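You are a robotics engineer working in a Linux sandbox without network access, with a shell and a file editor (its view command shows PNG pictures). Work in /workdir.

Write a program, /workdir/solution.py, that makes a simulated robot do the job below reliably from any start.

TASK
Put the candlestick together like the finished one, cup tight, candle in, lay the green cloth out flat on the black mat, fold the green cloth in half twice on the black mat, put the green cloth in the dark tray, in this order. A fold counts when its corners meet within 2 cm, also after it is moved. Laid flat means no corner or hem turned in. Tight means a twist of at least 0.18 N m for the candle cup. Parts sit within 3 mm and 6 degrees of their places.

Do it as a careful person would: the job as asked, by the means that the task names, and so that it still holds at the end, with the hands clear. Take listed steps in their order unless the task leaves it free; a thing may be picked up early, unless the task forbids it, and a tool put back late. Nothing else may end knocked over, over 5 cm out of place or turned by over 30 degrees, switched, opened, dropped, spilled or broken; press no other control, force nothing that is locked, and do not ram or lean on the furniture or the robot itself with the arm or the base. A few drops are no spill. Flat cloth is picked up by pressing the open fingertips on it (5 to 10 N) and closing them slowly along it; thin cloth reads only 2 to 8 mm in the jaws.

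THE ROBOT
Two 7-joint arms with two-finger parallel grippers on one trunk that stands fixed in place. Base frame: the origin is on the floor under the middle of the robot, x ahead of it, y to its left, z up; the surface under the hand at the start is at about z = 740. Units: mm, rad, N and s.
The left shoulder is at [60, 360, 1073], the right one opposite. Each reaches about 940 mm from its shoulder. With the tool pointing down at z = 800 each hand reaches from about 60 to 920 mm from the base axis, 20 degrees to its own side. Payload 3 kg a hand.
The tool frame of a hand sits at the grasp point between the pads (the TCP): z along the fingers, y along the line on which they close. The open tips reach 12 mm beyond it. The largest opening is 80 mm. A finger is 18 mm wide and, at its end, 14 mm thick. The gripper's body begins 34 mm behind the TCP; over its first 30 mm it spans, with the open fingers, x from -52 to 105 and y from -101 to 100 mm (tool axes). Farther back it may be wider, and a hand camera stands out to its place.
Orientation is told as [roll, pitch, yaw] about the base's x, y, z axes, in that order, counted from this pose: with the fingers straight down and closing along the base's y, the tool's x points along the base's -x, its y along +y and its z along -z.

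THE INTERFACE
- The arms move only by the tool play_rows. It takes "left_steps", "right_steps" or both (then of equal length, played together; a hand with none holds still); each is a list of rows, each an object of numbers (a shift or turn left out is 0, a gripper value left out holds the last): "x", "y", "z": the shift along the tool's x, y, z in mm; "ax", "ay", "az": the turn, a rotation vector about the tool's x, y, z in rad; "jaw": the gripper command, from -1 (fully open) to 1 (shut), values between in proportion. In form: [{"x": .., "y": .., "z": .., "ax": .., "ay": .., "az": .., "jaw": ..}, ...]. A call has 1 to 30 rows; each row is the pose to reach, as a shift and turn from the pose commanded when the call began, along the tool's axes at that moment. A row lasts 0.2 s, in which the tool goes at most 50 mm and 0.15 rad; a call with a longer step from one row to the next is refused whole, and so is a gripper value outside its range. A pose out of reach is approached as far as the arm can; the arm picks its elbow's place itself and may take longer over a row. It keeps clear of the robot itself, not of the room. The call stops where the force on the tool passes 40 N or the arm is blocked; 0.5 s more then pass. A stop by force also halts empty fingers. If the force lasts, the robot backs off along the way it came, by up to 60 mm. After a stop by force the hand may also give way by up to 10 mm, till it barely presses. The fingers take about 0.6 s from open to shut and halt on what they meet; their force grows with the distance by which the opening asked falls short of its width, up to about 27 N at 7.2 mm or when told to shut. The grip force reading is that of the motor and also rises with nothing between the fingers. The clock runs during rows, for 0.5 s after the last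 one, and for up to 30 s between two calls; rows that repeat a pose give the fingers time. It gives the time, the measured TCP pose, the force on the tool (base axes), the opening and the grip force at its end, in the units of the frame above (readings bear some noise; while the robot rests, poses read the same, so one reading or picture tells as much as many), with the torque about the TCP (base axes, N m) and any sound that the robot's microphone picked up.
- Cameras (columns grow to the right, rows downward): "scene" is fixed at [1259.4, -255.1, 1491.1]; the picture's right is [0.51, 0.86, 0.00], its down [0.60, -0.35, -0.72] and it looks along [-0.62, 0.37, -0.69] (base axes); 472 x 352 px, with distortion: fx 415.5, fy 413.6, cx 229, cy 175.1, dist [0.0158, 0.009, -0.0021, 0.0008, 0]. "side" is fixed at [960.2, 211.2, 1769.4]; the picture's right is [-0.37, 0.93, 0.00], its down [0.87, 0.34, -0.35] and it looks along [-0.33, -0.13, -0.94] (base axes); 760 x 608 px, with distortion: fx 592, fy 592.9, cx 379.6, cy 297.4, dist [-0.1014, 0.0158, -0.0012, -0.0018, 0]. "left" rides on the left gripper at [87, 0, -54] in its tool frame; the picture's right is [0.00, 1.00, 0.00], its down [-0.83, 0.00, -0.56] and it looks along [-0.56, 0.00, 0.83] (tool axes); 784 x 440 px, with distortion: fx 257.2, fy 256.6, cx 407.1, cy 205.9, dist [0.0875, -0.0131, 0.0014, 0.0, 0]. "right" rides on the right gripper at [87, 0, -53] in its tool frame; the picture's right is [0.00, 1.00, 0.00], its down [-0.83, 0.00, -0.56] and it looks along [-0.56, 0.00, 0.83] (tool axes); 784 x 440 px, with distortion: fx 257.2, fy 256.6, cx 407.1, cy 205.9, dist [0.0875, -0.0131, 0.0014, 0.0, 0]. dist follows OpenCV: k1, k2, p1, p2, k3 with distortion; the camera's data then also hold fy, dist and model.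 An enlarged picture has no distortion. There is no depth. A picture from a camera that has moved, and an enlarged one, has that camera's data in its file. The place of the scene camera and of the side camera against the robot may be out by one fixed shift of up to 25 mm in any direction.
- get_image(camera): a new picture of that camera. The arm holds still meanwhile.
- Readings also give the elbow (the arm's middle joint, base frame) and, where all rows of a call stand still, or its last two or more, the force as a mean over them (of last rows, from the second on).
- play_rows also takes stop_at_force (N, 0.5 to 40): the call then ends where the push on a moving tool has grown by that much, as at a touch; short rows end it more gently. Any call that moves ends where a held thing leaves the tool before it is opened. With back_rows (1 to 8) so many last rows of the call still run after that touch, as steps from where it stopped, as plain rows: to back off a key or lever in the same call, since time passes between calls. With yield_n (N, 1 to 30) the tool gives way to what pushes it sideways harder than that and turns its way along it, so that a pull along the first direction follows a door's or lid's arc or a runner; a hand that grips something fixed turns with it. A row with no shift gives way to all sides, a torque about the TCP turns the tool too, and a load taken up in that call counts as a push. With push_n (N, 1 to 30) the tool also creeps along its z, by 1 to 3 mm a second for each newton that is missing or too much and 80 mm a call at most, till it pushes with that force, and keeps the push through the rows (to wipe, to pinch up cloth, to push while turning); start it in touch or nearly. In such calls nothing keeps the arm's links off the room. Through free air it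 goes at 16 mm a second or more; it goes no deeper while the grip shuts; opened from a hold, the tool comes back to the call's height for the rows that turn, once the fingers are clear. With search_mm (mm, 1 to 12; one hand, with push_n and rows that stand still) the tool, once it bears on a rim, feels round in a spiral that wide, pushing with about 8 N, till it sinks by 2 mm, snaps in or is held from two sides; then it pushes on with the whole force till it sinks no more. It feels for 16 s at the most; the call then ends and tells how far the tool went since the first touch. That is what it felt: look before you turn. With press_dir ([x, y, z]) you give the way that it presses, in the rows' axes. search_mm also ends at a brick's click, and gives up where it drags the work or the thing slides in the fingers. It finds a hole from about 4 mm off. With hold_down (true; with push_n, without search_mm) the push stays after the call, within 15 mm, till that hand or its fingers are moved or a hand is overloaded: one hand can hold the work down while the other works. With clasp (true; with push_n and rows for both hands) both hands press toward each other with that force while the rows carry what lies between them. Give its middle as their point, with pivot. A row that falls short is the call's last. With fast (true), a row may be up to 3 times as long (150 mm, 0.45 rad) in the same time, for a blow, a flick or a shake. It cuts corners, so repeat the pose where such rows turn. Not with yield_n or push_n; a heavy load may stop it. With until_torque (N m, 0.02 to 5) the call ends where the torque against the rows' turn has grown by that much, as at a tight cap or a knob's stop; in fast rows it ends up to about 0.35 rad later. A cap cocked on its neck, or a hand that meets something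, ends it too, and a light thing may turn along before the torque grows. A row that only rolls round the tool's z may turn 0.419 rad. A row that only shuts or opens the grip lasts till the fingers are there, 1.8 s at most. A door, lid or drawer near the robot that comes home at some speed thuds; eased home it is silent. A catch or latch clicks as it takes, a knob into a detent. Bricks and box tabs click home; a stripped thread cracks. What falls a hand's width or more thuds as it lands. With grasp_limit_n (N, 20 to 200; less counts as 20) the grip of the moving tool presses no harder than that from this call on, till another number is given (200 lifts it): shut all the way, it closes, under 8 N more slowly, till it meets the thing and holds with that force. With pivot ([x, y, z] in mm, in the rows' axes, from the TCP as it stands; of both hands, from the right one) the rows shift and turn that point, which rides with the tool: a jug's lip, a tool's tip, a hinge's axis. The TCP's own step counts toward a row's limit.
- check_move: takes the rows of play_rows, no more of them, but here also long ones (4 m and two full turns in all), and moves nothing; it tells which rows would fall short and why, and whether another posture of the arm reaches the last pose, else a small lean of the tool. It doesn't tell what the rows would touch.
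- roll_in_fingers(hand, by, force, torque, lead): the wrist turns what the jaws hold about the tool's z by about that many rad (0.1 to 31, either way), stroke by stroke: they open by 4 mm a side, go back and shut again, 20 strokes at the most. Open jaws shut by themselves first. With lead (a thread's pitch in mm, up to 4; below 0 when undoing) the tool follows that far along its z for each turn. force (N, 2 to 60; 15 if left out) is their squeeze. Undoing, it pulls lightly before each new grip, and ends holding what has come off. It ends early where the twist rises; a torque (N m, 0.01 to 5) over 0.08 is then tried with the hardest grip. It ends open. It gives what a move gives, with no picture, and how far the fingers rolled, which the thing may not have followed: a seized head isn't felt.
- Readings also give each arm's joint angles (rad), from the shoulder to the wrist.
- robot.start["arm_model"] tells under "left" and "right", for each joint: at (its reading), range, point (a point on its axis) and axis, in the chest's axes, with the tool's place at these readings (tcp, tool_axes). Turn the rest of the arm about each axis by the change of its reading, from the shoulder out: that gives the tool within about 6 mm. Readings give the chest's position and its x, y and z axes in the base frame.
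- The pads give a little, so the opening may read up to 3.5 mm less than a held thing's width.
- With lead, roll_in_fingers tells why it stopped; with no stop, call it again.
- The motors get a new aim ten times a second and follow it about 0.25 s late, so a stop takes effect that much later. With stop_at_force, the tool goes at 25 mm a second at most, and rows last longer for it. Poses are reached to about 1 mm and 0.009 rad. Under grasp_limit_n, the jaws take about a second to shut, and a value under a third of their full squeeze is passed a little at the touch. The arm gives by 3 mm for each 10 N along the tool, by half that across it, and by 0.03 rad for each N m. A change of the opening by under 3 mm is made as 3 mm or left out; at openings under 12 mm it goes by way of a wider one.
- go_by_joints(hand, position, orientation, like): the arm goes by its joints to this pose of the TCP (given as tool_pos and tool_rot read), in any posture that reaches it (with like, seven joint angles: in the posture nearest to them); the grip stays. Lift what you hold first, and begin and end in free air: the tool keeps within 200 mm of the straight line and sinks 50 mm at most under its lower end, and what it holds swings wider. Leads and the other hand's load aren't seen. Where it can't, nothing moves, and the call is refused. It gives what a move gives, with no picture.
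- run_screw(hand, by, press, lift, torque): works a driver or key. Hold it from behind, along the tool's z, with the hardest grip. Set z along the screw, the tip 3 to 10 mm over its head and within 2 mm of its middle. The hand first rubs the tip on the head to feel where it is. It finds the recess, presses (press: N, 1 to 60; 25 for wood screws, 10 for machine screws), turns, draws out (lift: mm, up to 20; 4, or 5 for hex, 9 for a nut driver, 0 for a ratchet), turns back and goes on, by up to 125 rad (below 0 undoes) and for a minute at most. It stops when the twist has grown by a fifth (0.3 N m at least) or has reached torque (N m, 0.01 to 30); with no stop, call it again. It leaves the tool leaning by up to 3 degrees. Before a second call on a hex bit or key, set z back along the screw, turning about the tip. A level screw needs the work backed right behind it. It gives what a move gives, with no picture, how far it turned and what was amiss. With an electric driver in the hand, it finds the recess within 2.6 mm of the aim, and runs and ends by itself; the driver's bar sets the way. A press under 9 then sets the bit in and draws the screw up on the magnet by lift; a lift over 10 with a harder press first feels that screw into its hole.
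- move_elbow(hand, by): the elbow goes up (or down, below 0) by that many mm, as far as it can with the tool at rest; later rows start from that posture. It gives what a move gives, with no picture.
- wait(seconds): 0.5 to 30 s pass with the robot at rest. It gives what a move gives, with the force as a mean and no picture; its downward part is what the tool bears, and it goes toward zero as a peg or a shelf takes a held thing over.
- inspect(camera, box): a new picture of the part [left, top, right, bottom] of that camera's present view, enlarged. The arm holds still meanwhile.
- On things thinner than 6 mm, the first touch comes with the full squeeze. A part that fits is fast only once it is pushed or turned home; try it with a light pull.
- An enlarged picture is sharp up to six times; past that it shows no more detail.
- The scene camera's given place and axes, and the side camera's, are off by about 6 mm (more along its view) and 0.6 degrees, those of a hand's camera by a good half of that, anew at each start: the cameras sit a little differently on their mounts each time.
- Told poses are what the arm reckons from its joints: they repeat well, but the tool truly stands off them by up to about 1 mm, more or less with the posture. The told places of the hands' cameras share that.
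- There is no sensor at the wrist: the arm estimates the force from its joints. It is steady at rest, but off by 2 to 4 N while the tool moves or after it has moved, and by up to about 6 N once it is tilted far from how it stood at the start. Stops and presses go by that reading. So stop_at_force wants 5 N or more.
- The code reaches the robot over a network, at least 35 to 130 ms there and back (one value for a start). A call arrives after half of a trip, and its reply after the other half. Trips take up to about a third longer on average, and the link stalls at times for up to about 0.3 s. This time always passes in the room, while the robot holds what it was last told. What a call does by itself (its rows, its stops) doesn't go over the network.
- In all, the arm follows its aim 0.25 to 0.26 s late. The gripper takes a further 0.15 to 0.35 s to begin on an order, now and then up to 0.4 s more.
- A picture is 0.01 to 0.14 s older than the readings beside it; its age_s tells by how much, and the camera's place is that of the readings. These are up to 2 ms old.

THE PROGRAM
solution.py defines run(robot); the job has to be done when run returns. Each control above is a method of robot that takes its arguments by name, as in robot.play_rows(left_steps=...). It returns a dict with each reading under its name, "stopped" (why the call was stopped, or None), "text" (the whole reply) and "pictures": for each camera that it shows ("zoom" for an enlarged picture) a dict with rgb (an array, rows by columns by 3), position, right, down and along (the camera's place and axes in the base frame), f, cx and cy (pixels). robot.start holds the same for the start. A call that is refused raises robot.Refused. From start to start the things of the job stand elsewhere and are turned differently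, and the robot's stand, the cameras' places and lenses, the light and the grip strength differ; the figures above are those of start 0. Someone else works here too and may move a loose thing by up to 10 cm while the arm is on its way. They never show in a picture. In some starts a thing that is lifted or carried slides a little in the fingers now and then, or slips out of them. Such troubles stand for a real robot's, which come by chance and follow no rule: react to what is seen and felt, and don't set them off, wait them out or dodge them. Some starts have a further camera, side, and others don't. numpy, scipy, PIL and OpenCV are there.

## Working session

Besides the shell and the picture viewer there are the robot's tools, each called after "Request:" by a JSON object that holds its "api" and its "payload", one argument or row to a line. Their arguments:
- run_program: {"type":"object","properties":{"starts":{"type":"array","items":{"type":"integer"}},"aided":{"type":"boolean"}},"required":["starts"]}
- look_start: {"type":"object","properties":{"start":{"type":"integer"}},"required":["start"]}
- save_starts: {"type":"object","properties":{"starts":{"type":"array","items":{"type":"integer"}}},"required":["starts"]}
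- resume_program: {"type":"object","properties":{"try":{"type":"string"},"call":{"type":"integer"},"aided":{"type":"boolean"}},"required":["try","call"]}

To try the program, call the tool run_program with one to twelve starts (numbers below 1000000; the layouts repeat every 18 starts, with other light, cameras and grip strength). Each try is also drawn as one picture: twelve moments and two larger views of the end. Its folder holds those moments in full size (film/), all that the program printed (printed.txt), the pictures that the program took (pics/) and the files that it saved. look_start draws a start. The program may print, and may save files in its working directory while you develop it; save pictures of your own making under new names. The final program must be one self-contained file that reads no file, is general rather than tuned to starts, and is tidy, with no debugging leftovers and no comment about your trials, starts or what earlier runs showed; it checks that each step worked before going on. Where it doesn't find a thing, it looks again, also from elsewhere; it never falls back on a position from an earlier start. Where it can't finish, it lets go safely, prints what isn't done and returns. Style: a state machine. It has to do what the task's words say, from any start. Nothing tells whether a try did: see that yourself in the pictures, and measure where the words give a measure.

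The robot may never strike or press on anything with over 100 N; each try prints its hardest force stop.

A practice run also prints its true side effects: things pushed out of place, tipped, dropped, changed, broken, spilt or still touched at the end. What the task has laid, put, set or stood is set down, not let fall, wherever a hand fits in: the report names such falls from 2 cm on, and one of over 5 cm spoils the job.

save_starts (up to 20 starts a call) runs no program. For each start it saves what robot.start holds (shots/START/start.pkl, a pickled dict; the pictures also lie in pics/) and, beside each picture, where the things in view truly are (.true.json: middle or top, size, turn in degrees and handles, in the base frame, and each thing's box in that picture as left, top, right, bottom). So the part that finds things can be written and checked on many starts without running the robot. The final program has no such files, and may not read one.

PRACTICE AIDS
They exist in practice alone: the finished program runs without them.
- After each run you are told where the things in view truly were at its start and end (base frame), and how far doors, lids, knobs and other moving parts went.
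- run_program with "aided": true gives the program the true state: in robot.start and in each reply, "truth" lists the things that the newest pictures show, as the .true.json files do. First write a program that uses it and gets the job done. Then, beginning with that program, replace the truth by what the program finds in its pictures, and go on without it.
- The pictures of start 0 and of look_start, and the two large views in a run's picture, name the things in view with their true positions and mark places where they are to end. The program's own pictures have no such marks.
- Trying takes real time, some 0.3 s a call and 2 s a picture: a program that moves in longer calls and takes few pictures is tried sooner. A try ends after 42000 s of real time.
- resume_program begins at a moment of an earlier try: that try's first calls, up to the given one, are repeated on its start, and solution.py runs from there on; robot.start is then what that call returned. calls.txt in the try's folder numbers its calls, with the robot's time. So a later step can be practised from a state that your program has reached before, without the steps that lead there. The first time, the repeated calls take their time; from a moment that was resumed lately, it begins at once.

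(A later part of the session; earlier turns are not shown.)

```bash
cd /workdir; cat src/40_parts.py src/50_bench.py; cat dev/lib.py dev/stick1.py
```

```text
# ---------------------------------------------------------------------------------------------------------------
# Seeing the candlestick's parts
# ---------------------------------------------------------------------------------------------------------------

def ramp(values, low, high):
    return np.clip((values - low) / (high - low), 0.0, 1.0)


def brass(view):
    """From 0 to 1: yellower than the table, or a highlight."""
    green_share, blue_share, brightness = view.tint
    return np.maximum(ramp(blue_share, 0.86, 0.6), ramp(green_share, 1.04, 1.09) * ramp(brightness, 1.3, 1.55))


def wax(view):
    green_share, blue_share, _ = view.tint
    return ramp(green_share, 0.8, 0.45) * ramp(blue_share, 0.65, 0.82)


@dataclass(frozen=True)
class Part:
    """A turned part, upright."""
    name: str
    profile: tuple  # (height, radius) from the bottom up
    grip: float  # the TCP's height over the part's bottom
    width: float  # between the fingers
    colour: object = brass

    @property
    def height(self):
        return self.profile[-1][0]

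    @property
    def radius(self):
        return max(radius for _, radius in self.profile)


FOOT = Part("foot", ((0, 46), (5, 46), (12, 36), (24, 12), (28, 12)), 122.0, 6.0)
BALL = Part("ball", ((0, 9), (3, 13.5), (8, 17), (13, 18), (18, 17), (23, 13.5), (26, 9)), 17.0, 35.0)
STEM = Part("stem", ((0, 12), (4, 12), (8, 8), (42, 8), (46, 12), (50, 12)), 47.0, 23.5)
COLLAR = Part("collar", ((0, 9), (3, 14.5), (13, 14.5), (16, 9)), 15.0, 28.5)
PAN = Part("drip pan", ((0, 10.5), (5, 14), (10.5, 27), (17, 27)), 16.0, 52.5)
CUP = Part("cup", ((0, 7.5), (3, 8), (10, 13.3), (33, 13.6), (36, 15)), 28.0, 29.0)
CANDLE = Part("candle", ((0, 10.5), (88, 10.5), (94, 5)), 80.0, 21.0, wax)
PARTS = (FOOT, BALL, STEM, COLLAR, PAN, CUP, CANDLE)
ROD_RADIUS, ROD_TOP, WICK_TOP = 3.0, 141.0, 100.0


def rings(profile, count):
    circle = np.array([way(angle) for angle in np.linspace(0, 2 * math.pi, count, endpoint=False)])
    return np.array([at(radius * circle, float(height)) for height, radius in profile])


def silhouette(view, profile, base):
    """Points on the outline of a turned solid as a camera sees it, from its base, and which way is out at each."""
    points = rings(profile, 72)
    outward = at(rings([(0, 1)], 72)[0], 0.0)
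    closed_profile = np.array([(profile[0][0], 0.0), *profile, (profile[-1][0], 0.0)], float)
    rise, spread = np.diff(closed_profile, axis=0).T
    normals = rise[:, None, None] * outward - spread[:, None, None] * UP
    eye = view.position - base
    facing = (normals * (eye - points[[0, *range(len(points))]])).sum(-1)
    round_about = np.cross(UP, outward)
    marks = [(points[i, k], round_about[k], unit(normals[i, k]) + unit(normals[i + 1, k]))
             for i, k in zip(*np.nonzero(facing[:-1] * facing[1:] < 0))
             if k % max(1, round(25.0 / profile[i][1])) == 0]
    for i, k in zip(*np.nonzero((facing * np.roll(facing, -1, 1))[1:-1] < 0)):
        low, high = points[i, k], points[i + 1, k]
        marks += [(low + share * (high - low), high - low, normals[i + 1, k])
                  for share in np.arange(1.0, norm(high - low), 3.0) / norm(high - low)]
    offsets, tangents, hints = map(np.array, zip(*marks))
    out = np.cross(tangents, eye - offsets)
    out *= (np.sign((out * hints).sum(1)) / np.linalg.norm(out, axis=1))[:, None]
    mask = np.zeros(view.rgb.shape[:2], np.uint8)
    for pair in zip(points, points[1:]):
        view.paint(mask, base + np.concatenate(pair))
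    clear = max(1.0, 2.0 * norm(eye) / view.focal[0])
    outer = view.sample((base + offsets + clear * out)[None], mask)[0] < 0.5
    return offsets[outer], out[outer]


def agreement(view, colours, outline, bases, blur):
    """For each of these bases: how well the picture's colour edges follow the outline, up to 1; None if unseen."""
    offsets, out = outline
    shown = view.sees(bases.mean(0) + offsets, 4)
    if shown.sum() < max(8, 0.5 * len(shown)):
        return None
    pixel = norm(view.position - bases[0]) / view.focal[0]
    gap = max(blur, 1.3 * pixel)
    smooth = cv2.GaussianBlur(colours, (0, 0), 0.5 * gap / pixel)
    points = bases[:, None] + offsets[shown]
    return (view.sample(points - gap * out[shown], smooth) - view.sample(points + gap * out[shown], smooth)).mean(1)


def locate(views, profile, colour, base, reach):
    """Where a turned solid stands, looked for up to reach from a guess, and how well it fits there (up to 1)."""
    base, fit = np.array(base, float), 0.0
    maps = [colour(view) for view in views]
    lattice = at(np.array(list(itertools.product(range(-4, 5), repeat=2)), float), 0.0)
    step = reach / 4
    while step > 0.06:
        bases = base + step * lattice
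        scores = [agreement(view, colours, silhouette(view, profile, base), bases, max(step, 0.8))
                  for view, colours in zip(views, maps) if view.sees(base + UP * profile[0][0])]
        scores = [score for score in scores if score is not None]
        if not scores:
            return base, 0.0
        mean = np.mean(scores, 0)
        base, fit = bases[np.argmax(mean)], float(mean.max())
        step /= 3
    return base, fit


def find_parts(views, parts, table_z):
    """Which of the parts stands where within the right hand's reach; those not seen are left out."""
    grid = Grid((500, -750), (1050, 450), 2.0)
    points = at(grid.xy, table_z + 9.0)
    shown = np.array([view.sees(points) for view in views])
    near = np.linalg.norm(grid.xy - SHOULDER["right"][:2], axis=-1) < 940.0
    found = {}
    for colour in (brass, wax):
        wanted = [part for part in parts if part.colour is colour]
        votes = np.array([view.sample(points, closed(colour(view) > 0.6, 2)) for view in views]) * shown
        solid = ndimage.binary_fill_holes((votes.sum(0) > np.maximum(0.7 * shown.sum(0), 1.5)) & near)
        spots = [grid.xy[patch].mean(0) for patch in patches(opened(solid, 2))[:14]]
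        fits = [[locate(views, part.profile, colour, at(spot, table_z), 6.0) for spot in spots] for part in wanted]
        scores = np.array([[fit for _, fit in row] for row in fits]).reshape(len(wanted), len(spots))
        for i, k in zip(*linear_sum_assignment(scores, maximize=True)):
            if scores[i, k] > 0.45:
                found[wanted[i]] = fits[i][k][0][:2]
    return found
# ---------------------------------------------------------------------------------------------------------------
# Keeping clear of things
# ---------------------------------------------------------------------------------------------------------------

def hand_points(pose, opening, solids=slice(None)):
    return pose.place(np.concatenate(hand_skin(4 * math.ceil(opening / 4))[solids]))


def forearm_points(hand, pose):
    """The underside of the wrist and of the forearm, with the elbow up."""
    wrist = wrist_of(hand, pose)
    span = min(norm(wrist - SHOULDER[hand]), ARM_SPAN)
    line = unit(wrist - SHOULDER[hand])
    along = (UPPER_ARM ** 2 - FOREARM ** 2 + span ** 2) / (2 * span)
    elbow = SHOULDER[hand] + along * line + math.sqrt(max(UPPER_ARM ** 2 - along ** 2, 0)) * unit(UP - line[2] * line)
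    spine = np.r_[np.linspace(pose.point - WRIST_BACK * pose.axes[:, 2], wrist, 5), np.linspace(wrist, elbow, 16)]
    aside = at(left_of(unit(line[:2])), 0.0)
    rib = np.array([math.cos(a) * aside - math.sin(a) * UP for a in np.linspace(0, math.pi, 9)])
    return (spine[:, None] + 62.0 * rib).reshape(-1, 3)


def gap_between_hands(poses, opening):
    left, right = (hand_points(poses[hand], opening)[::2] for hand in HANDS)
    return min(float(KDTree(left).query(right, distance_upper_bound=60.0)[0].min()), 60.0)


class Bench:
    """What is known of the table, and how the hands get about above it."""

    CRUISE = 320.0  # over the table: above all that stands within reach

    def __init__(self, robot):
        self.arms = Arms(robot)
        self.table_z = TABLE_GUESS
        self.mat = self.tray = None
        self.grid = Grid((400, -750), (1150, 850), 5.0)
        self.top = np.ones(self.grid.shape, bool)  # where the table is
        self.padded = []  # the heights of the things that are not to be moved, with ever wider margins
        self.standing = {}  # the job's things, each as upright cylinders: (place, radius, height)

    @property
    def mat_z(self):
        return self.table_z + MAT_THICKNESS

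    def room(self, points, ignore=()):
        """The least distance from these points to the things on the table, up to 30 mm."""
        height = points[:, 2] - self.table_z
        least = 30.0
        for margin, heights in self.padded:
            if np.any(height < self.grid.lookup(heights, points, -99.0)):
                least = margin - 5.0
                break
        for name, cylinders in self.standing.items():
            for place, radius, top in () if name in ignore else cylinders:
                aside, above = np.linalg.norm(points[:, :2] - place, axis=1) - radius, height - top
                distance = np.hypot(np.maximum(aside, 0), np.maximum(above, 0)) + np.minimum(np.maximum(aside, above), 0)
                least = min(least, float(distance.min()))
        return least

    def note_heights(self, heights):
        self.padded = [(margin, np.where(tall > 0, tall + margin, -99.0)) for margin in (0.0, 5.0, 10.0, 20.0, 30.0)
                       for tall in [cv2.dilate(heights, disc(margin / self.grid.cell))]]

    def room_for(self, hand, pose, opening, ignore=()):
        return self.room(np.r_[hand_points(pose, opening), forearm_points(hand, pose)], ignore)

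    def free_places(self, radius, wish, enough, ignore=()):
        """Places on the bare table for a round thing, best first: with enough room round it, and near a wish."""
        bare = self.top & (self.padded[0][1] < 0) & (self.mat.outside(self.grid.xy) > 0)
        room = (ndimage.distance_transform_edt(bare) - 0.5) * self.grid.cell
        for name, cylinders in self.standing.items():
            for place, wide, _ in () if name in ignore else cylinders:
                room = np.minimum(room, np.linalg.norm(self.grid.xy - place, axis=-1) - wide)
        places, room = self.grid.xy[room > radius + 4.0], room[room > radius + 4.0] - radius
        return places[np.argsort(0.05 * np.linalg.norm(places - wish, axis=1) - np.minimum(room, enough))]

    def resting(self, pose, opening, z, hover=0.0):
        """The pose raised or lowered till the fingertips hover over a plane, the rest of the hand clear of it."""
        tips = hand_points(pose, opening, slice(2))[:, 2].min() - z - hover
        body = hand_points(pose, opening, slice(2, None))[:, 2].min() - z - 8.0
        return pose.moved(-UP * min(tips, body))

    def aloft(self, hand, point, yaw):
        pose = within_reach(hand, at(point, self.table_z + self.CRUISE), yaw, most=1.0)
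        if pose is None:
            raise Setback("a place is out of reach")
        return pose

    def rise(self, *hands):
        """Straight up to cruising height."""
        low = [hand for hand in hands if self.arms.aim[hand].point[2] < self.table_z + self.CRUISE - 15.0]
        paths = {}
        for hand in low:
            here = self.arms.aim[hand]
            top = here.at_height(self.table_z + self.CRUISE)
            back = max(0.0, 10.0 - reach_left(hand, top)) * 1.3
            paths[hand] = [here.blend(top, 0.4).moved(at(-0.2 * back * way(heading(hand, top.point)), 0.0)),
                           top.moved(at(-back * way(heading(hand, top.point)), 0.0))]
        if paths:
            self.arms.follow(paths, step=44.0)

    def parking(self, hand, yaw=None):
        side = 310.0 if hand == "left" else -390.0
        middle = 90.0 if self.mat is None else self.mat.centre[1]
        return Pose((530.0, middle + side, self.table_z + self.CRUISE), self.arms.aim[hand].yaw if yaw is None else yaw)

    def park(self, *hands):
        self.rise(*hands)
        away = [hand for hand in hands if norm(self.arms.aim[hand].point - self.parking(hand).point) > 20.0]
        paths = {}
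        for hand in away:
            spot = self.parking(hand)
            low, high = heading(hand, spot.point) + np.array(YAW_RANGE[hand])
            paths[hand] = [self.parking(hand, np.clip(spot.yaw, low, high))]
        if paths:
            self.arms.follow(paths, step=44.0)

    def cruise(self, hand, pose, **options):
        """Up, and across to a pose at cruising height; wide turns are made on the spot, where they go faster."""
        self.rise(hand)
        here = self.arms.aim[hand]
        turn = pose.yaw - here.yaw
        on_the_way = max(norm(pose.point - here.point) / 44.0 * Arms.TURN_PER_ROW - norm(pose.lean - here.lean), 0.3)
        first = here.turned(turn - math.copysign(on_the_way, turn))
        path = [first, pose] if abs(turn) > on_the_way + 0.5 and yaw_allowed(hand, first) else [pose]
        if self.arms.move(hand, *path, step=44.0, **options):
            raise Setback("the " + hand + " hand was stopped on its way")

    def overhead(self, hand, point, height=400.0):
        """The pose from which the hand's camera looks straight down on a point."""
        for lean in np.arange(0.4, 0.75, 0.05):
            pose = Pose(np.zeros(3), math.pi if hand == "right" else -math.pi, (lean, 0.0))
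            pose = pose.to(at(point, self.table_z + height) - pose.place([87.0, 0.0, -54.0]))
            if reach_left(hand, pose) > 8.0:
                return pose
        return self.overhead(hand, point - 20.0 * way(heading(hand, point)), height)



    def looks_from(self, hand, poses):
        self.park(*(other for other in HANDS if other != hand))
        views = []
        for pose in poses:
            self.cruise(hand, pose, width=80.0)
            views.append(self.arms.look(hand))
        return views

    def look_beside_mat(self, shift=0.0):
        """Views from all round of the table on the right of the mat."""
        middle = self.mat.centre + shift
        poses = [self.aloft("right", middle + offset, yaw) for offset, yaw in
                 (((-10, -150), -1.2), ((-130, -130), 0.0), ((-130, -360), 0.0), ((-90, -650), 1.4))]
        return self.looks_from("right", poses + [self.overhead("right", middle + [30, -310], 385.0)])

    def find_mat(self):
        views = [self.arms.look(hand) for hand in HANDS]
        for hand, yaw in itertools.product(HANDS, (0.0, -0.9, 0.9)):
            self.mat = find_mat(views, self.table_z)
            if self.mat:
                return views
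            views += self.looks_from(hand, [self.parking(hand, yaw)])
        raise Setback("the black mat is not to be seen")

    def touch_mat(self, views):
        """Feel the table's height, on a part of the mat that is in plain view."""
        arms, grid = self.arms, self.grid
        bare = seen_as(lambda view: black(view) & ~cloth_pixels(view), views, grid, self.mat_z)
        room = grid.cell * ndimage.distance_transform_edt(bare & (self.mat.outside(grid.xy) < 0))
        merit = np.minimum(room, 40.0) - 0.02 * np.linalg.norm(grid.xy - self.mat.place([-140.0, -40.0]), axis=-1)
        spot = grid.xy[np.unravel_index(np.argmax(merit), grid.shape)]
        touching = Pose(at(spot, self.mat_z + TIP), -1.1)
        self.cruise("right", self.aloft("right", spot, touching.yaw), width=0.0)
        arms.move("right", touching.moved(UP * 25.0))
        stopped = arms.move("right", touching.moved(-UP * 20.0), step=3.0, stop_at_force=8.0)
        felt = arms.pose("right").point[2] - TIP - MAT_THICKNESS
        self.rise("right")
        if not stopped:
            raise Setback("the table was not felt")
        self.table_z = felt

    def survey(self):
        """Find the mat, the tray and all that stands about, and how the cameras sit.  Gives the right hand's views."""
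        self.rise(*HANDS)
        views = self.find_mat()
        middle = self.mat.centre
        views += self.looks_from("left", [self.overhead("left", middle + [-15, 40]),
                                          self.aloft("left", middle + [-150, 300], 0.0)])
        self.park("left")
        self.touch_mat(views)
        beside = self.look_beside_mat()
        views += beside + self.looks_from("right", [self.overhead("right", middle + [-15, -20]),
                                                    self.aloft("right", middle + [-20, -170], 1.57)])
        self.mat, self.arms.camera_error = fit_mat_and_cameras(views, self.mat, self.table_z)
        self.tray = find_tray(views, self.table_z)
        if self.tray is None:
            raise Setback("the dark tray is not to be seen")
        self.top, heights = map_table(views, self.mat, self.grid, self.table_z)
        parts = find_parts(beside, PARTS, self.table_z)
        for part, place in parts.items():
            heights[np.linalg.norm(self.grid.xy - place, axis=-1) < part.radius + 16.0] = 0.0
        outside = self.tray.outside(self.grid.xy)
        heights[outside < 15.0] = 0.0
        heights[(outside < 2.5) & (outside > -7.5)] = TRAY_RIM
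        self.note_heights(np.where(heights > 180.0, 280.0, heights))
        return parts
import time as _time, sys as _sys, traceback as _tb
STARTS=[[546.9, 179.5, 1081.0], [503.3, 237.9, 984.0], [531.1, 264.3, 994.3], [599.8, 357.1, 1027.2], [628.7, 208.8, 1005.8], [649.5, 241.4, 1083.2], [544.0, 266.3, 1034.1], [646.2, 227.4, 1089.8], [591.4, 168.0, 984.3], [476.9, 203.0, 1015.7], [470.5, 206.8, 1028.1], [578.8, 224.2, 1091.5], [488.5, 215.4, 990.8], [652.1, 199.1, 1008.7], [555.9, 170.2, 1036.3], [479.8, 198.8, 1085.2], [625.7, 274.0, 1054.8], [611.1, 245.1, 990.0]]
def which(robot): return int(np.argmin(np.linalg.norm(np.array(STARTS)-robot.start['left_tool_pos'],axis=1)))
np.set_printoptions(suppress=True,precision=1,linewidth=200)
_T0=_time.time()
def log(*a):
    with open('log.txt','a') as f: print(*a,file=f)
class Spy:
    def __init__(s,robot):
        s.r=robot; s.start=robot.start; s.Refused=robot.Refused; s.n=0; s.truth={}; s.clock=0; s.note(robot.start)
    def note(s,r):
        if r.get('truth'): s.truth={t['name']:t for t in r['truth']}
    def __getattr__(s,name):
        f=getattr(s.r,name)
        def g(**k):
            s.n+=1; r=f(**k); s.note(r); s.clock=r.get('clock',s.clock)
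            opts={a:b for a,b in k.items() if not a.endswith('_steps')}
            line=f'  #{s.n} {name} {opts} t={s.clock} rt={_time.time()-_T0:.0f}'
            for h in HANDS:
                if h+'_steps' in k and h+'_tool_pos' in r: line+=f" |{h[0]} n{len(k[h+'_steps'])} {r[h+'_tool_pos']} {r[h+'_tool_rot']} F{r[h+'_ft_force']} T{r[h+'_torque']} w{r[h+'_width']} g{r[h+'_gripper_force']}"
            extra=[l for l in r['text'].split('\n') if l and not l.startswith(('clock','left_','right_','chest','left joints','right joints'))]
            if name not in('get_image','inspect') and extra: line+=' >> '+' / '.join(extra)[:400]
            log(line); return r
        return g
def resumed(robot):
    spy=Spy(robot)
    if not all(h in robot.start.get('pictures',{}) for h in HANDS):
        pics={h:spy.get_image(camera=h)['pictures'][h] for h in HANDS}
        spy.start=dict(robot.start,pictures=pics)
    return spy
NAMES={'foot':'candlestick foot','ball':'brass ball','stem':'brass stem','collar':'brass collar','drip pan':'drip pan','cup':'candle cup','candle':'red candle'}
def watch_stick(spy,w):
    global locate
    inner=locate
    def spied(views,profile,colour,base,reach):
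        r=inner(views,profile,colour,base,reach)
        if len(views)==1: w.last=(r,base,reach)
        return r
    locate=spied
    sight=w.sight
    def s2(part,reach):
        try: return sight(part,reach)
        finally:
            (b,f),g,_=w.last; t=spy.truth.get(NAMES[part.name],{})
            log('SIGHT',spy.n,part.name,len(w.stack),f'z{w.hand.point[2]:.0f} yaw{w.hand.yaw:.2f} fit {f:.2f} at {b[0]:.2f} {b[1]:.2f} moved {b[0]-g[0]:.2f} {b[1]-g[1]:.2f} truth',t.get('centre'),t.get('tilt'))
    w.sight=s2
    for n in ('pick','set_down','lower','true_up_camera','find'):
        def g(*a,n=n,f=getattr(w,n),**k):
            log('>',n,getattr(a[0],'name','') if a else ''); r=f(*a,**k)
            log('<',n,f't={spy.clock}',r and (r.pose.point,round(r.pose.yaw,2),r.pose.lean,r.opening,round(r.room,1),'w',w.width,'off',w.offset),round(w.bottom(),1) if n=='lower' else '',w.arms.camera_error['right']*[1,1,1,1e3,1e3,1e3] if n=='true_up_camera' else ''); return r
        setattr(w,n,g)
def build(spy,b,w):
    for p,place in b.survey().items(): w.note(p,place)
    log('mat',b.mat,{h:np.r_[e[:3],e[3:]*1000] for h,e in b.arms.camera_error.items()}); log('table',b.table_z,b.tray,'t',spy.clock)
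    steps=[w.stand_foot]+[lambda p=p:w.thread(p) for p in (BALL,STEM,COLLAR,PAN)]+[w.screw_on_cup,w.put_in_candle]
    fails=0
    while steps and fails<4:
        try:
            if len(w.places)+len(w.stack)<7: w.find()
            steps[0](); steps.pop(0)
        except Setback as e:
            fails+=1; log('SETBACK',e); print('SETBACK',e); w.put_back()
            try: w.find()
            except Setback as e: log('SETBACK',e); print('SETBACK',e)
    return not steps
def side_look(b,w):
    p=w.places[FOOT]; b.cruise('right',Pose(at(p+[30,200],1060),-1.45),width=80); b.arms.zoom('right',at(p,740)+rings([(0,60),(260,30)],8)); b.arms.look('right')
def run(robot):
    k=which(robot); spy=Spy(robot); b=Bench(spy); w=CandlestickWork(b); watch_stick(spy,w)
    w.SCREW_PUSH,w.SCREW_TORQUE,w.SCREW_ROW=[(18.,.3,.3),(12.,.25,.3),(18.,.25,.15)][k%3]
    try:
        build(spy,b,w); side_look(b,w); print('t',spy.clock)
    except Exception:
        log(_tb.format_exc()); print(_tb.format_exc()[-300:])
```

```bash
cd /workdir/runs; for k in 0 1 5 17 6; do echo "=== start $k"; grep -n -i -E "left the tool|SETBACK|held thing|thud|slip" 013_start$k/log.txt | cut -c1-330; done
```

```text
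=== start 0
41:SETBACK the foot is not where it was
226:  #167 play_rows {} t=241.5 rt=816 |r n12 [630.4, -229.4, 910.9] [-0.002, 0.002, -3.098] F[-0.1, 0.5, 1.0] T[0.05, 0.06, -0.01] w6.8 g0.1 >> heard: thud / stopped in row 5 (right hand): the held thing left the tool; the commanded pose is now the measured one
227:SETBACK the drip pan slipped out of the fingers
259:SETBACK not seen standing: drip pan
292:SETBACK not seen standing: drip pan
325:SETBACK not seen standing: drip pan
358:SETBACK not seen standing: drip pan
391:SETBACK not seen standing: drip pan
=== start 1
195:  #147 play_rows {} t=233.8 rt=904 |r n12 [618.4, -211.2, 927.0] [0.005, 0.002, 2.878] F[0.9, -1.2, 1.5] T[0.03, 0.11, -0.01] w0.0 g29.4 >> heard: thud / stopped in row 6 (right hand): the held thing left the tool; the commanded pose is now the measured one
196:SETBACK the drip pan slipped out of the fingers
227:SETBACK not seen standing: drip pan
260:SETBACK not seen standing: drip pan
293:SETBACK not seen standing: drip pan
326:SETBACK not seen standing: drip pan
359:SETBACK not seen standing: drip pan
392:SETBACK not seen standing: drip pan
425:SETBACK not seen standing: drip pan
=== start 5
80:  #63 play_rows {} t=103.3 rt=409 |r n15 [596.1, -129.0, 864.3] [-0.005, -0.005, -1.391] F[1.3, -3.4, -0.3] T[0.32, 0.36, -0.04] w0.0 g28.1 >> stopped in row 4 (right hand): the held thing left the tool; the commanded pose is now the measured one
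81:SETBACK the ball slipped out of the fingers
137:  #104 play_rows {} t=158.8 rt=575 |r n11 [744.4, -264.9, 910.7] [-0.004, 0.0, -3.012] F[1.1, -2.9, -1.6] T[0.28, 0.23, -0.07] w0.0 g24.6 >> stopped in row 4 (right hand): the held thing left the tool; the commanded pose is now the measured one
138:SETBACK the stem slipped out of the fingers
170:SETBACK not seen standing: stem
203:SETBACK not seen standing: stem
236:SETBACK not seen standing: stem
269:SETBACK not seen standing: stem
302:SETBACK not seen standing: stem
=== start 17
131:  #98 play_rows {} t=153.3 rt=543 |r n12 [900.0, -146.8, 843.7] [0.0, 0.751, -2.897] F[2.2, 1.1, 0.9] T[-0.1, 0.2, -0.21] w0.0 g32.6 >> stopped in row 4 (right hand): the held thing left the tool; the commanded pose is now the measured one
132:SETBACK the collar slipped out of the fingers
=== start 6
47:  #40 play_rows {} t=78.6 rt=338 |r n17 [759.0, -187.4, 974.8] [0.002, -0.005, 1.52] F[-0.2, -0.6, -0.6] T[0.23, 0.09, -0.08] w0.0 g15.5 >> stopped in row 5 (right hand): the held thing left the tool; the commanded pose is now the measured one
48:SETBACK the foot slipped out of the fingers
352:  #286 play_rows {'push_n': 18.0, 'until_torque': 0.3} t=458.3 rt=2186 |r n18 [606.9, -390.7, 800.4] [0.002, 0.007, -1.862] F[0.1, 0.7, 0.4] T[0.11, -0.05, -0.23] w0.0 g14.0 >> heard: thud, thud
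389:SETBACK the foot is not where it was
430:SETBACK not seen standing: foot
445:  #363 play_rows {} t=562.2 rt=2566 |r n12 [760.1, -300.4, 938.7] [0.002, 0.0, -3.069] F[0.1, 0.4, -0.4] T[0.03, 0.05, -0.09] w0.0 g13.1 >> stopped in row 4 (right hand): the held thing left the tool; the commanded pose is now the measured one
446:SETBACK the candle slipped out of the fingers
478:SETBACK not seen standing: foot
496:  #406 play_rows {} t=619.8 rt=2776 |r n12 [762.0, -300.3, 917.3] [0.002, 0.003, -3.068] F[-0.4, -0.4, 0.9] T[0.16, -0.05, -0.08] w0.0 g14.0 >> stopped in row 3 (right hand): the held thing left the tool; the commanded pose is now the measured one
497:SETBACK the candle slipped out of the fingers
529:SETBACK not seen standing: foot
```

```bash
cd /workdir/runs; ls 013_start6 013_start6/film; cat 013_start6/printed.txt | head -20; grep -n -E "^[<>]|SETBACK" 013_start6/log.txt | cut -c1-200
```

```text
013_start6:
calls.txt
film
film.png
log.txt
pics
printed.txt
solution.py

013_start6/film:
00_0s.png
01_23s.png
02_49s.png
03_93s.png
04_143s.png
05_180s.png
06_232s.png
07_290s.png
08_359s.png
09_445s.png
10_551s.png
11_673s.png
SETBACK the foot slipped out of the fingers
SETBACK the foot is not where it was
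SETBACK not seen standing: foot
SETBACK the candle slipped out of the fingers
SETBACK not seen standing: foot
SETBACK the candle slipped out of the fingers
SETBACK not seen standing: foot
t 672.5
33:> pick foot
45:< pick t=57.6 (array([ 776. , -166.4,  863.1]), 1.52, array([0., 0.]), 26.0, 30.0, 'w', 5.9, 'off', array([  0.7,  -0.2, 122. ]))  
46:> set_down 
48:SETBACK the foot slipped out of the fingers
50:> find 
61:< find t=93.2 None  
62:> pick foot
77:< pick t=111.3 (array([ 791.2, -179.3,  863.1]), 3.2, array([0., 0.]), 26.0, 30.0, 'w', 5.9, 'off', array([  0.4,   0.2, 121.5]))  
78:> set_down 
85:< set_down t=139.2 None  
86:> true_up_camera 
95:< true_up_camera t=144.9 None  [-1.6 -4.8 -0.5 -7.2  1.1 -1.9]
96:> pick ball
109:< pick t=157.4 (array([ 604.5, -138.8,  758.1]), -0.39, array([0., 0.]), 55.0, 17.4, 'w', 35.5, 'off', array([-0.4,  0. , 16.9]))  
110:> lower 
118:< lower t=165.9 None 93.1 
122:> pick stem
134:< pick t=180.3 (array([ 717.8, -300.1,  788.1]), -1.71, array([0., 0.]), 43.5, 19.5, 'w', 22.6, 'off', array([ 0.1,  0. , 47.1]))  
135:> lower 
143:< lower t=189.5 None 62.7 
147:> pick collar
161:< pick t=213.2 (array([ 916.9, -166.9,  758.6]), 3.16, array([0.8, 0. ]), 48.5, 17.6, 'w', 27.4, 'off', array([-10.6,  -0. ,  14.6]))  
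162:> set_down 
169:< set_down t=225.1 None  
170:> pick collar
182:< pick t=236.5 (array([ 591.8, -144.7,  756.1]), 3.01, array([0., 0.]), 48.5, 16.7, 'w', 28.1, 'off', array([-0.2, -0.1, 15.2]))  
183:> lower 
193:< lower t=246.3 None 104.1 
197:> pick drip pan
209:< pick t=261.2 (array([ 634.8, -209. ,  757.1]), 3.05, array([0., 0.]), 72.5, 25.2, 'w', 53.6, 'off', array([ 0.1,  0. , 15.5]))  
210:> lower 
218:< lower t=268.4 None 120.7 
222:> pick cup
237:< pick t=285.1 (array([ 700.7, -254.5,  769.1]), 2.44, array([0., 0.]), 49.0, 22.7, 'w', 30.0, 'off', array([-0.2,  0.1, 27.4]))  
239:> lower 
248:< lower t=293.4 None 134.6 
369:> pick candle
384:< pick t=492.1 (array([ 769. , -255.7,  821.1]), 3.28, array([0., 0.]), 41.0, 30.0, 'w', 20.7, 'off', array([-0.1, -0. , 79.4]))  
385:> lower 
389:SETBACK the foot is not where it was
391:> set_down 
398:< set_down t=506.5 None  
400:> find 
430:SETBACK not seen standing: foot
431:> pick candle
443:< pick t=560.8 (array([ 760.1, -299.8,  821.1]), 3.21, array([0., 0.]), 41.0, 15.0, 'w', 20.7, 'off', array([ 0.3, -0.1, 79.9]))  
444:> lower 
446:SETBACK the candle slipped out of the fingers
448:> find 
478:SETBACK not seen standing: foot
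479:> pick candle
494:< pick t=618.5 (array([ 762.2, -299.7,  821.1]), 3.21, array([0., 0.]), 41.0, 15.0, 'w', 20.7, 'off', array([-0.2,  0. , 80.2]))  
495:> lower 
497:SETBACK the candle slipped out of the fingers
499:> find 
529:SETBACK not seen standing: foot
```

```bash
cd /workdir/runs; sed -n 248,368p 013_start6/log.txt | grep -E "until_torque|wait|push_n" | sed -E 's/ rt=[0-9]+//' | cut -c1-260
```

```text
  #183 play_rows {'push_n': 18.0} t=294.9 |r n4 [606.7, -390.2, 902.9] [0.005, 0.005, -2.99] F[-5.2, 2.8, 18.4] T[0.14, 0.02, -0.03] w30.0 g22.3
  #184 play_rows {'push_n': 18.0, 'until_torque': 0.3} t=299.5 |r n18 [606.5, -389.5, 901.5] [0.004, -0.001, -1.853] F[-5.3, 2.4, 15.1] T[-0.23, -0.15, 0.07] w29.6 g21.8
  #185 wait {'seconds': 0.5} t=300.6
  #187 wait {'seconds': 0.5} t=303.7
  #198 play_rows {'push_n': 18.0} t=318.1 |r n4 [606.9, -390.0, 900.6] [0.002, 0.006, -2.991] F[-5.4, -0.3, 17.1] T[0.06, -0.02, -0.11] w29.2 g22.1
  #199 play_rows {'push_n': 18.0, 'until_torque': 0.3} t=323.5 |r n18 [607.2, -389.3, 895.3] [0.005, -0.002, -1.848] F[-5.0, 3.0, 16.4] T[-0.08, 0.16, -0.12] w28.1 g21.9
  #200 wait {'seconds': 0.5} t=324.6
  #202 wait {'seconds': 0.5} t=327.9
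  #213 play_rows {'push_n': 18.0} t=342.2 |r n4 [605.9, -390.0, 901.1] [0.007, 0.002, -2.993] F[-7.4, 1.5, 17.7] T[-0.01, -0.09, -0.1] w30.0 g21.5
  #214 play_rows {'push_n': 18.0, 'until_torque': 0.3} t=346.9 |r n18 [607.3, -389.9, 896.5] [0.009, -0.002, -1.852] F[-5.0, 3.2, 16.5] T[0.02, 0.0, -0.1] w28.5 g21.9
  #215 wait {'seconds': 0.5} t=348.0
  #217 wait {'seconds': 0.5} t=350.8
  #228 play_rows {'push_n': 18.0} t=365.2 |r n4 [606.6, -390.1, 901.4] [0.002, 0.005, -2.995] F[-7.9, 0.0, 17.3] T[0.15, -0.08, -0.19] w30.0 g21.8
  #229 play_rows {'push_n': 18.0, 'until_torque': 0.3} t=371.4 |r n18 [607.7, -390.6, 895.9] [0.004, -0.002, -1.85] F[-5.3, 0.3, 17.3] T[0.03, -0.1, -0.1] w28.5 g21.9
  #230 wait {'seconds': 0.5} t=372.6
  #232 wait {'seconds': 0.5} t=375.8
  #243 play_rows {'push_n': 18.0} t=390.1 |r n4 [606.5, -390.2, 901.0] [0.0, 0.007, -2.993] F[-8.0, -0.1, 17.7] T[0.21, -0.16, -0.1] w30.0 g22.0
  #244 play_rows {'push_n': 18.0, 'until_torque': 0.3} t=395.5 |r n18 [607.8, -390.5, 896.0] [0.007, -0.002, -1.845] F[-0.3, 0.4, 0.9] T[0.11, -0.26, -0.03] w28.9 g21.9 >> stopped in row 18 (right hand): the torque grew by the amount asked; the commanded pose 
  #245 wait {'seconds': 0.5} t=396.6
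  #247 wait {'seconds': 0.5} t=398.8
  #258 play_rows {'push_n': 18.0} t=413.4 |r n4 [607.1, -390.2, 901.9] [0.0, 0.005, -2.991] F[-4.1, -1.6, 17.6] T[0.33, -0.1, -0.13] w29.6 g22.2
  #259 play_rows {'push_n': 18.0, 'until_torque': 0.3} t=414.9 |r n18 [608.3, -390.1, 901.9] [0.0, 0.003, 2.66] F[-1.8, -1.2, 1.2] T[0.23, -0.16, 0.03] w28.9 g22.1 >> stopped in row 3 (right hand): the torque grew by the amount asked; the commanded pose is now
  #260 wait {'seconds': 0.5} t=416.1
  #262 wait {'seconds': 0.5} t=418.2
  #265 play_rows {'push_n': 18.0} t=422.1 |r n4 [606.9, -391.1, 901.0] [0.003, 0.012, -2.992] F[-5.4, -2.6, 16.8] T[0.06, 0.13, -0.06] w29.2 g22.2
  #266 play_rows {'push_n': 18.0, 'until_torque': 0.3} t=423.2 |r n18 [610.0, -389.5, 900.7] [0.0, 0.012, 3.053] F[-0.5, 0.7, 1.9] T[0.07, 0.0, 0.09] w29.2 g22.1 >> stopped in row 3 (right hand): the torque grew by the amount asked; the commanded pose is now t
  #267 wait {'seconds': 0.5} t=424.4
  #269 wait {'seconds': 0.5} t=426.8
  #272 play_rows {'push_n': 18.0} t=430.5 |r n4 [606.8, -390.7, 897.0] [0.002, 0.01, -3.0] F[-2.9, 0.5, 14.0] T[0.18, -0.15, -0.01] w30.0 g22.0
  #273 play_rows {'push_n': 18.0, 'until_torque': 0.3} t=437.1 |r n18 [607.8, -391.5, 889.4] [0.003, -0.004, -1.841] F[-0.6, 0.2, 1.4] T[0.01, 0.11, -0.01] w27.8 g22.0 >> stopped in row 18 (right hand): the torque grew by the amount asked; the commanded pose i
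  #274 wait {'seconds': 0.5} t=438.2
  #276 wait {'seconds': 0.5} t=440.6
  #285 play_rows {'push_n': 18.0} t=452.8 |r n4 [606.6, -390.5, 880.4] [0.002, 0.007, -2.988] F[-0.5, 0.0, 0.1] T[0.16, -0.14, -0.1] w0.0 g14.0
  #286 play_rows {'push_n': 18.0, 'until_torque': 0.3} t=458.3 |r n18 [606.9, -390.7, 800.4] [0.002, 0.007, -1.862] F[0.1, 0.7, 0.4] T[0.11, -0.05, -0.23] w0.0 g14.0 >> heard: thud, thud
  #287 wait {'seconds': 0.5} t=459.4
  #289 wait {'seconds': 0.5} t=462.0
```

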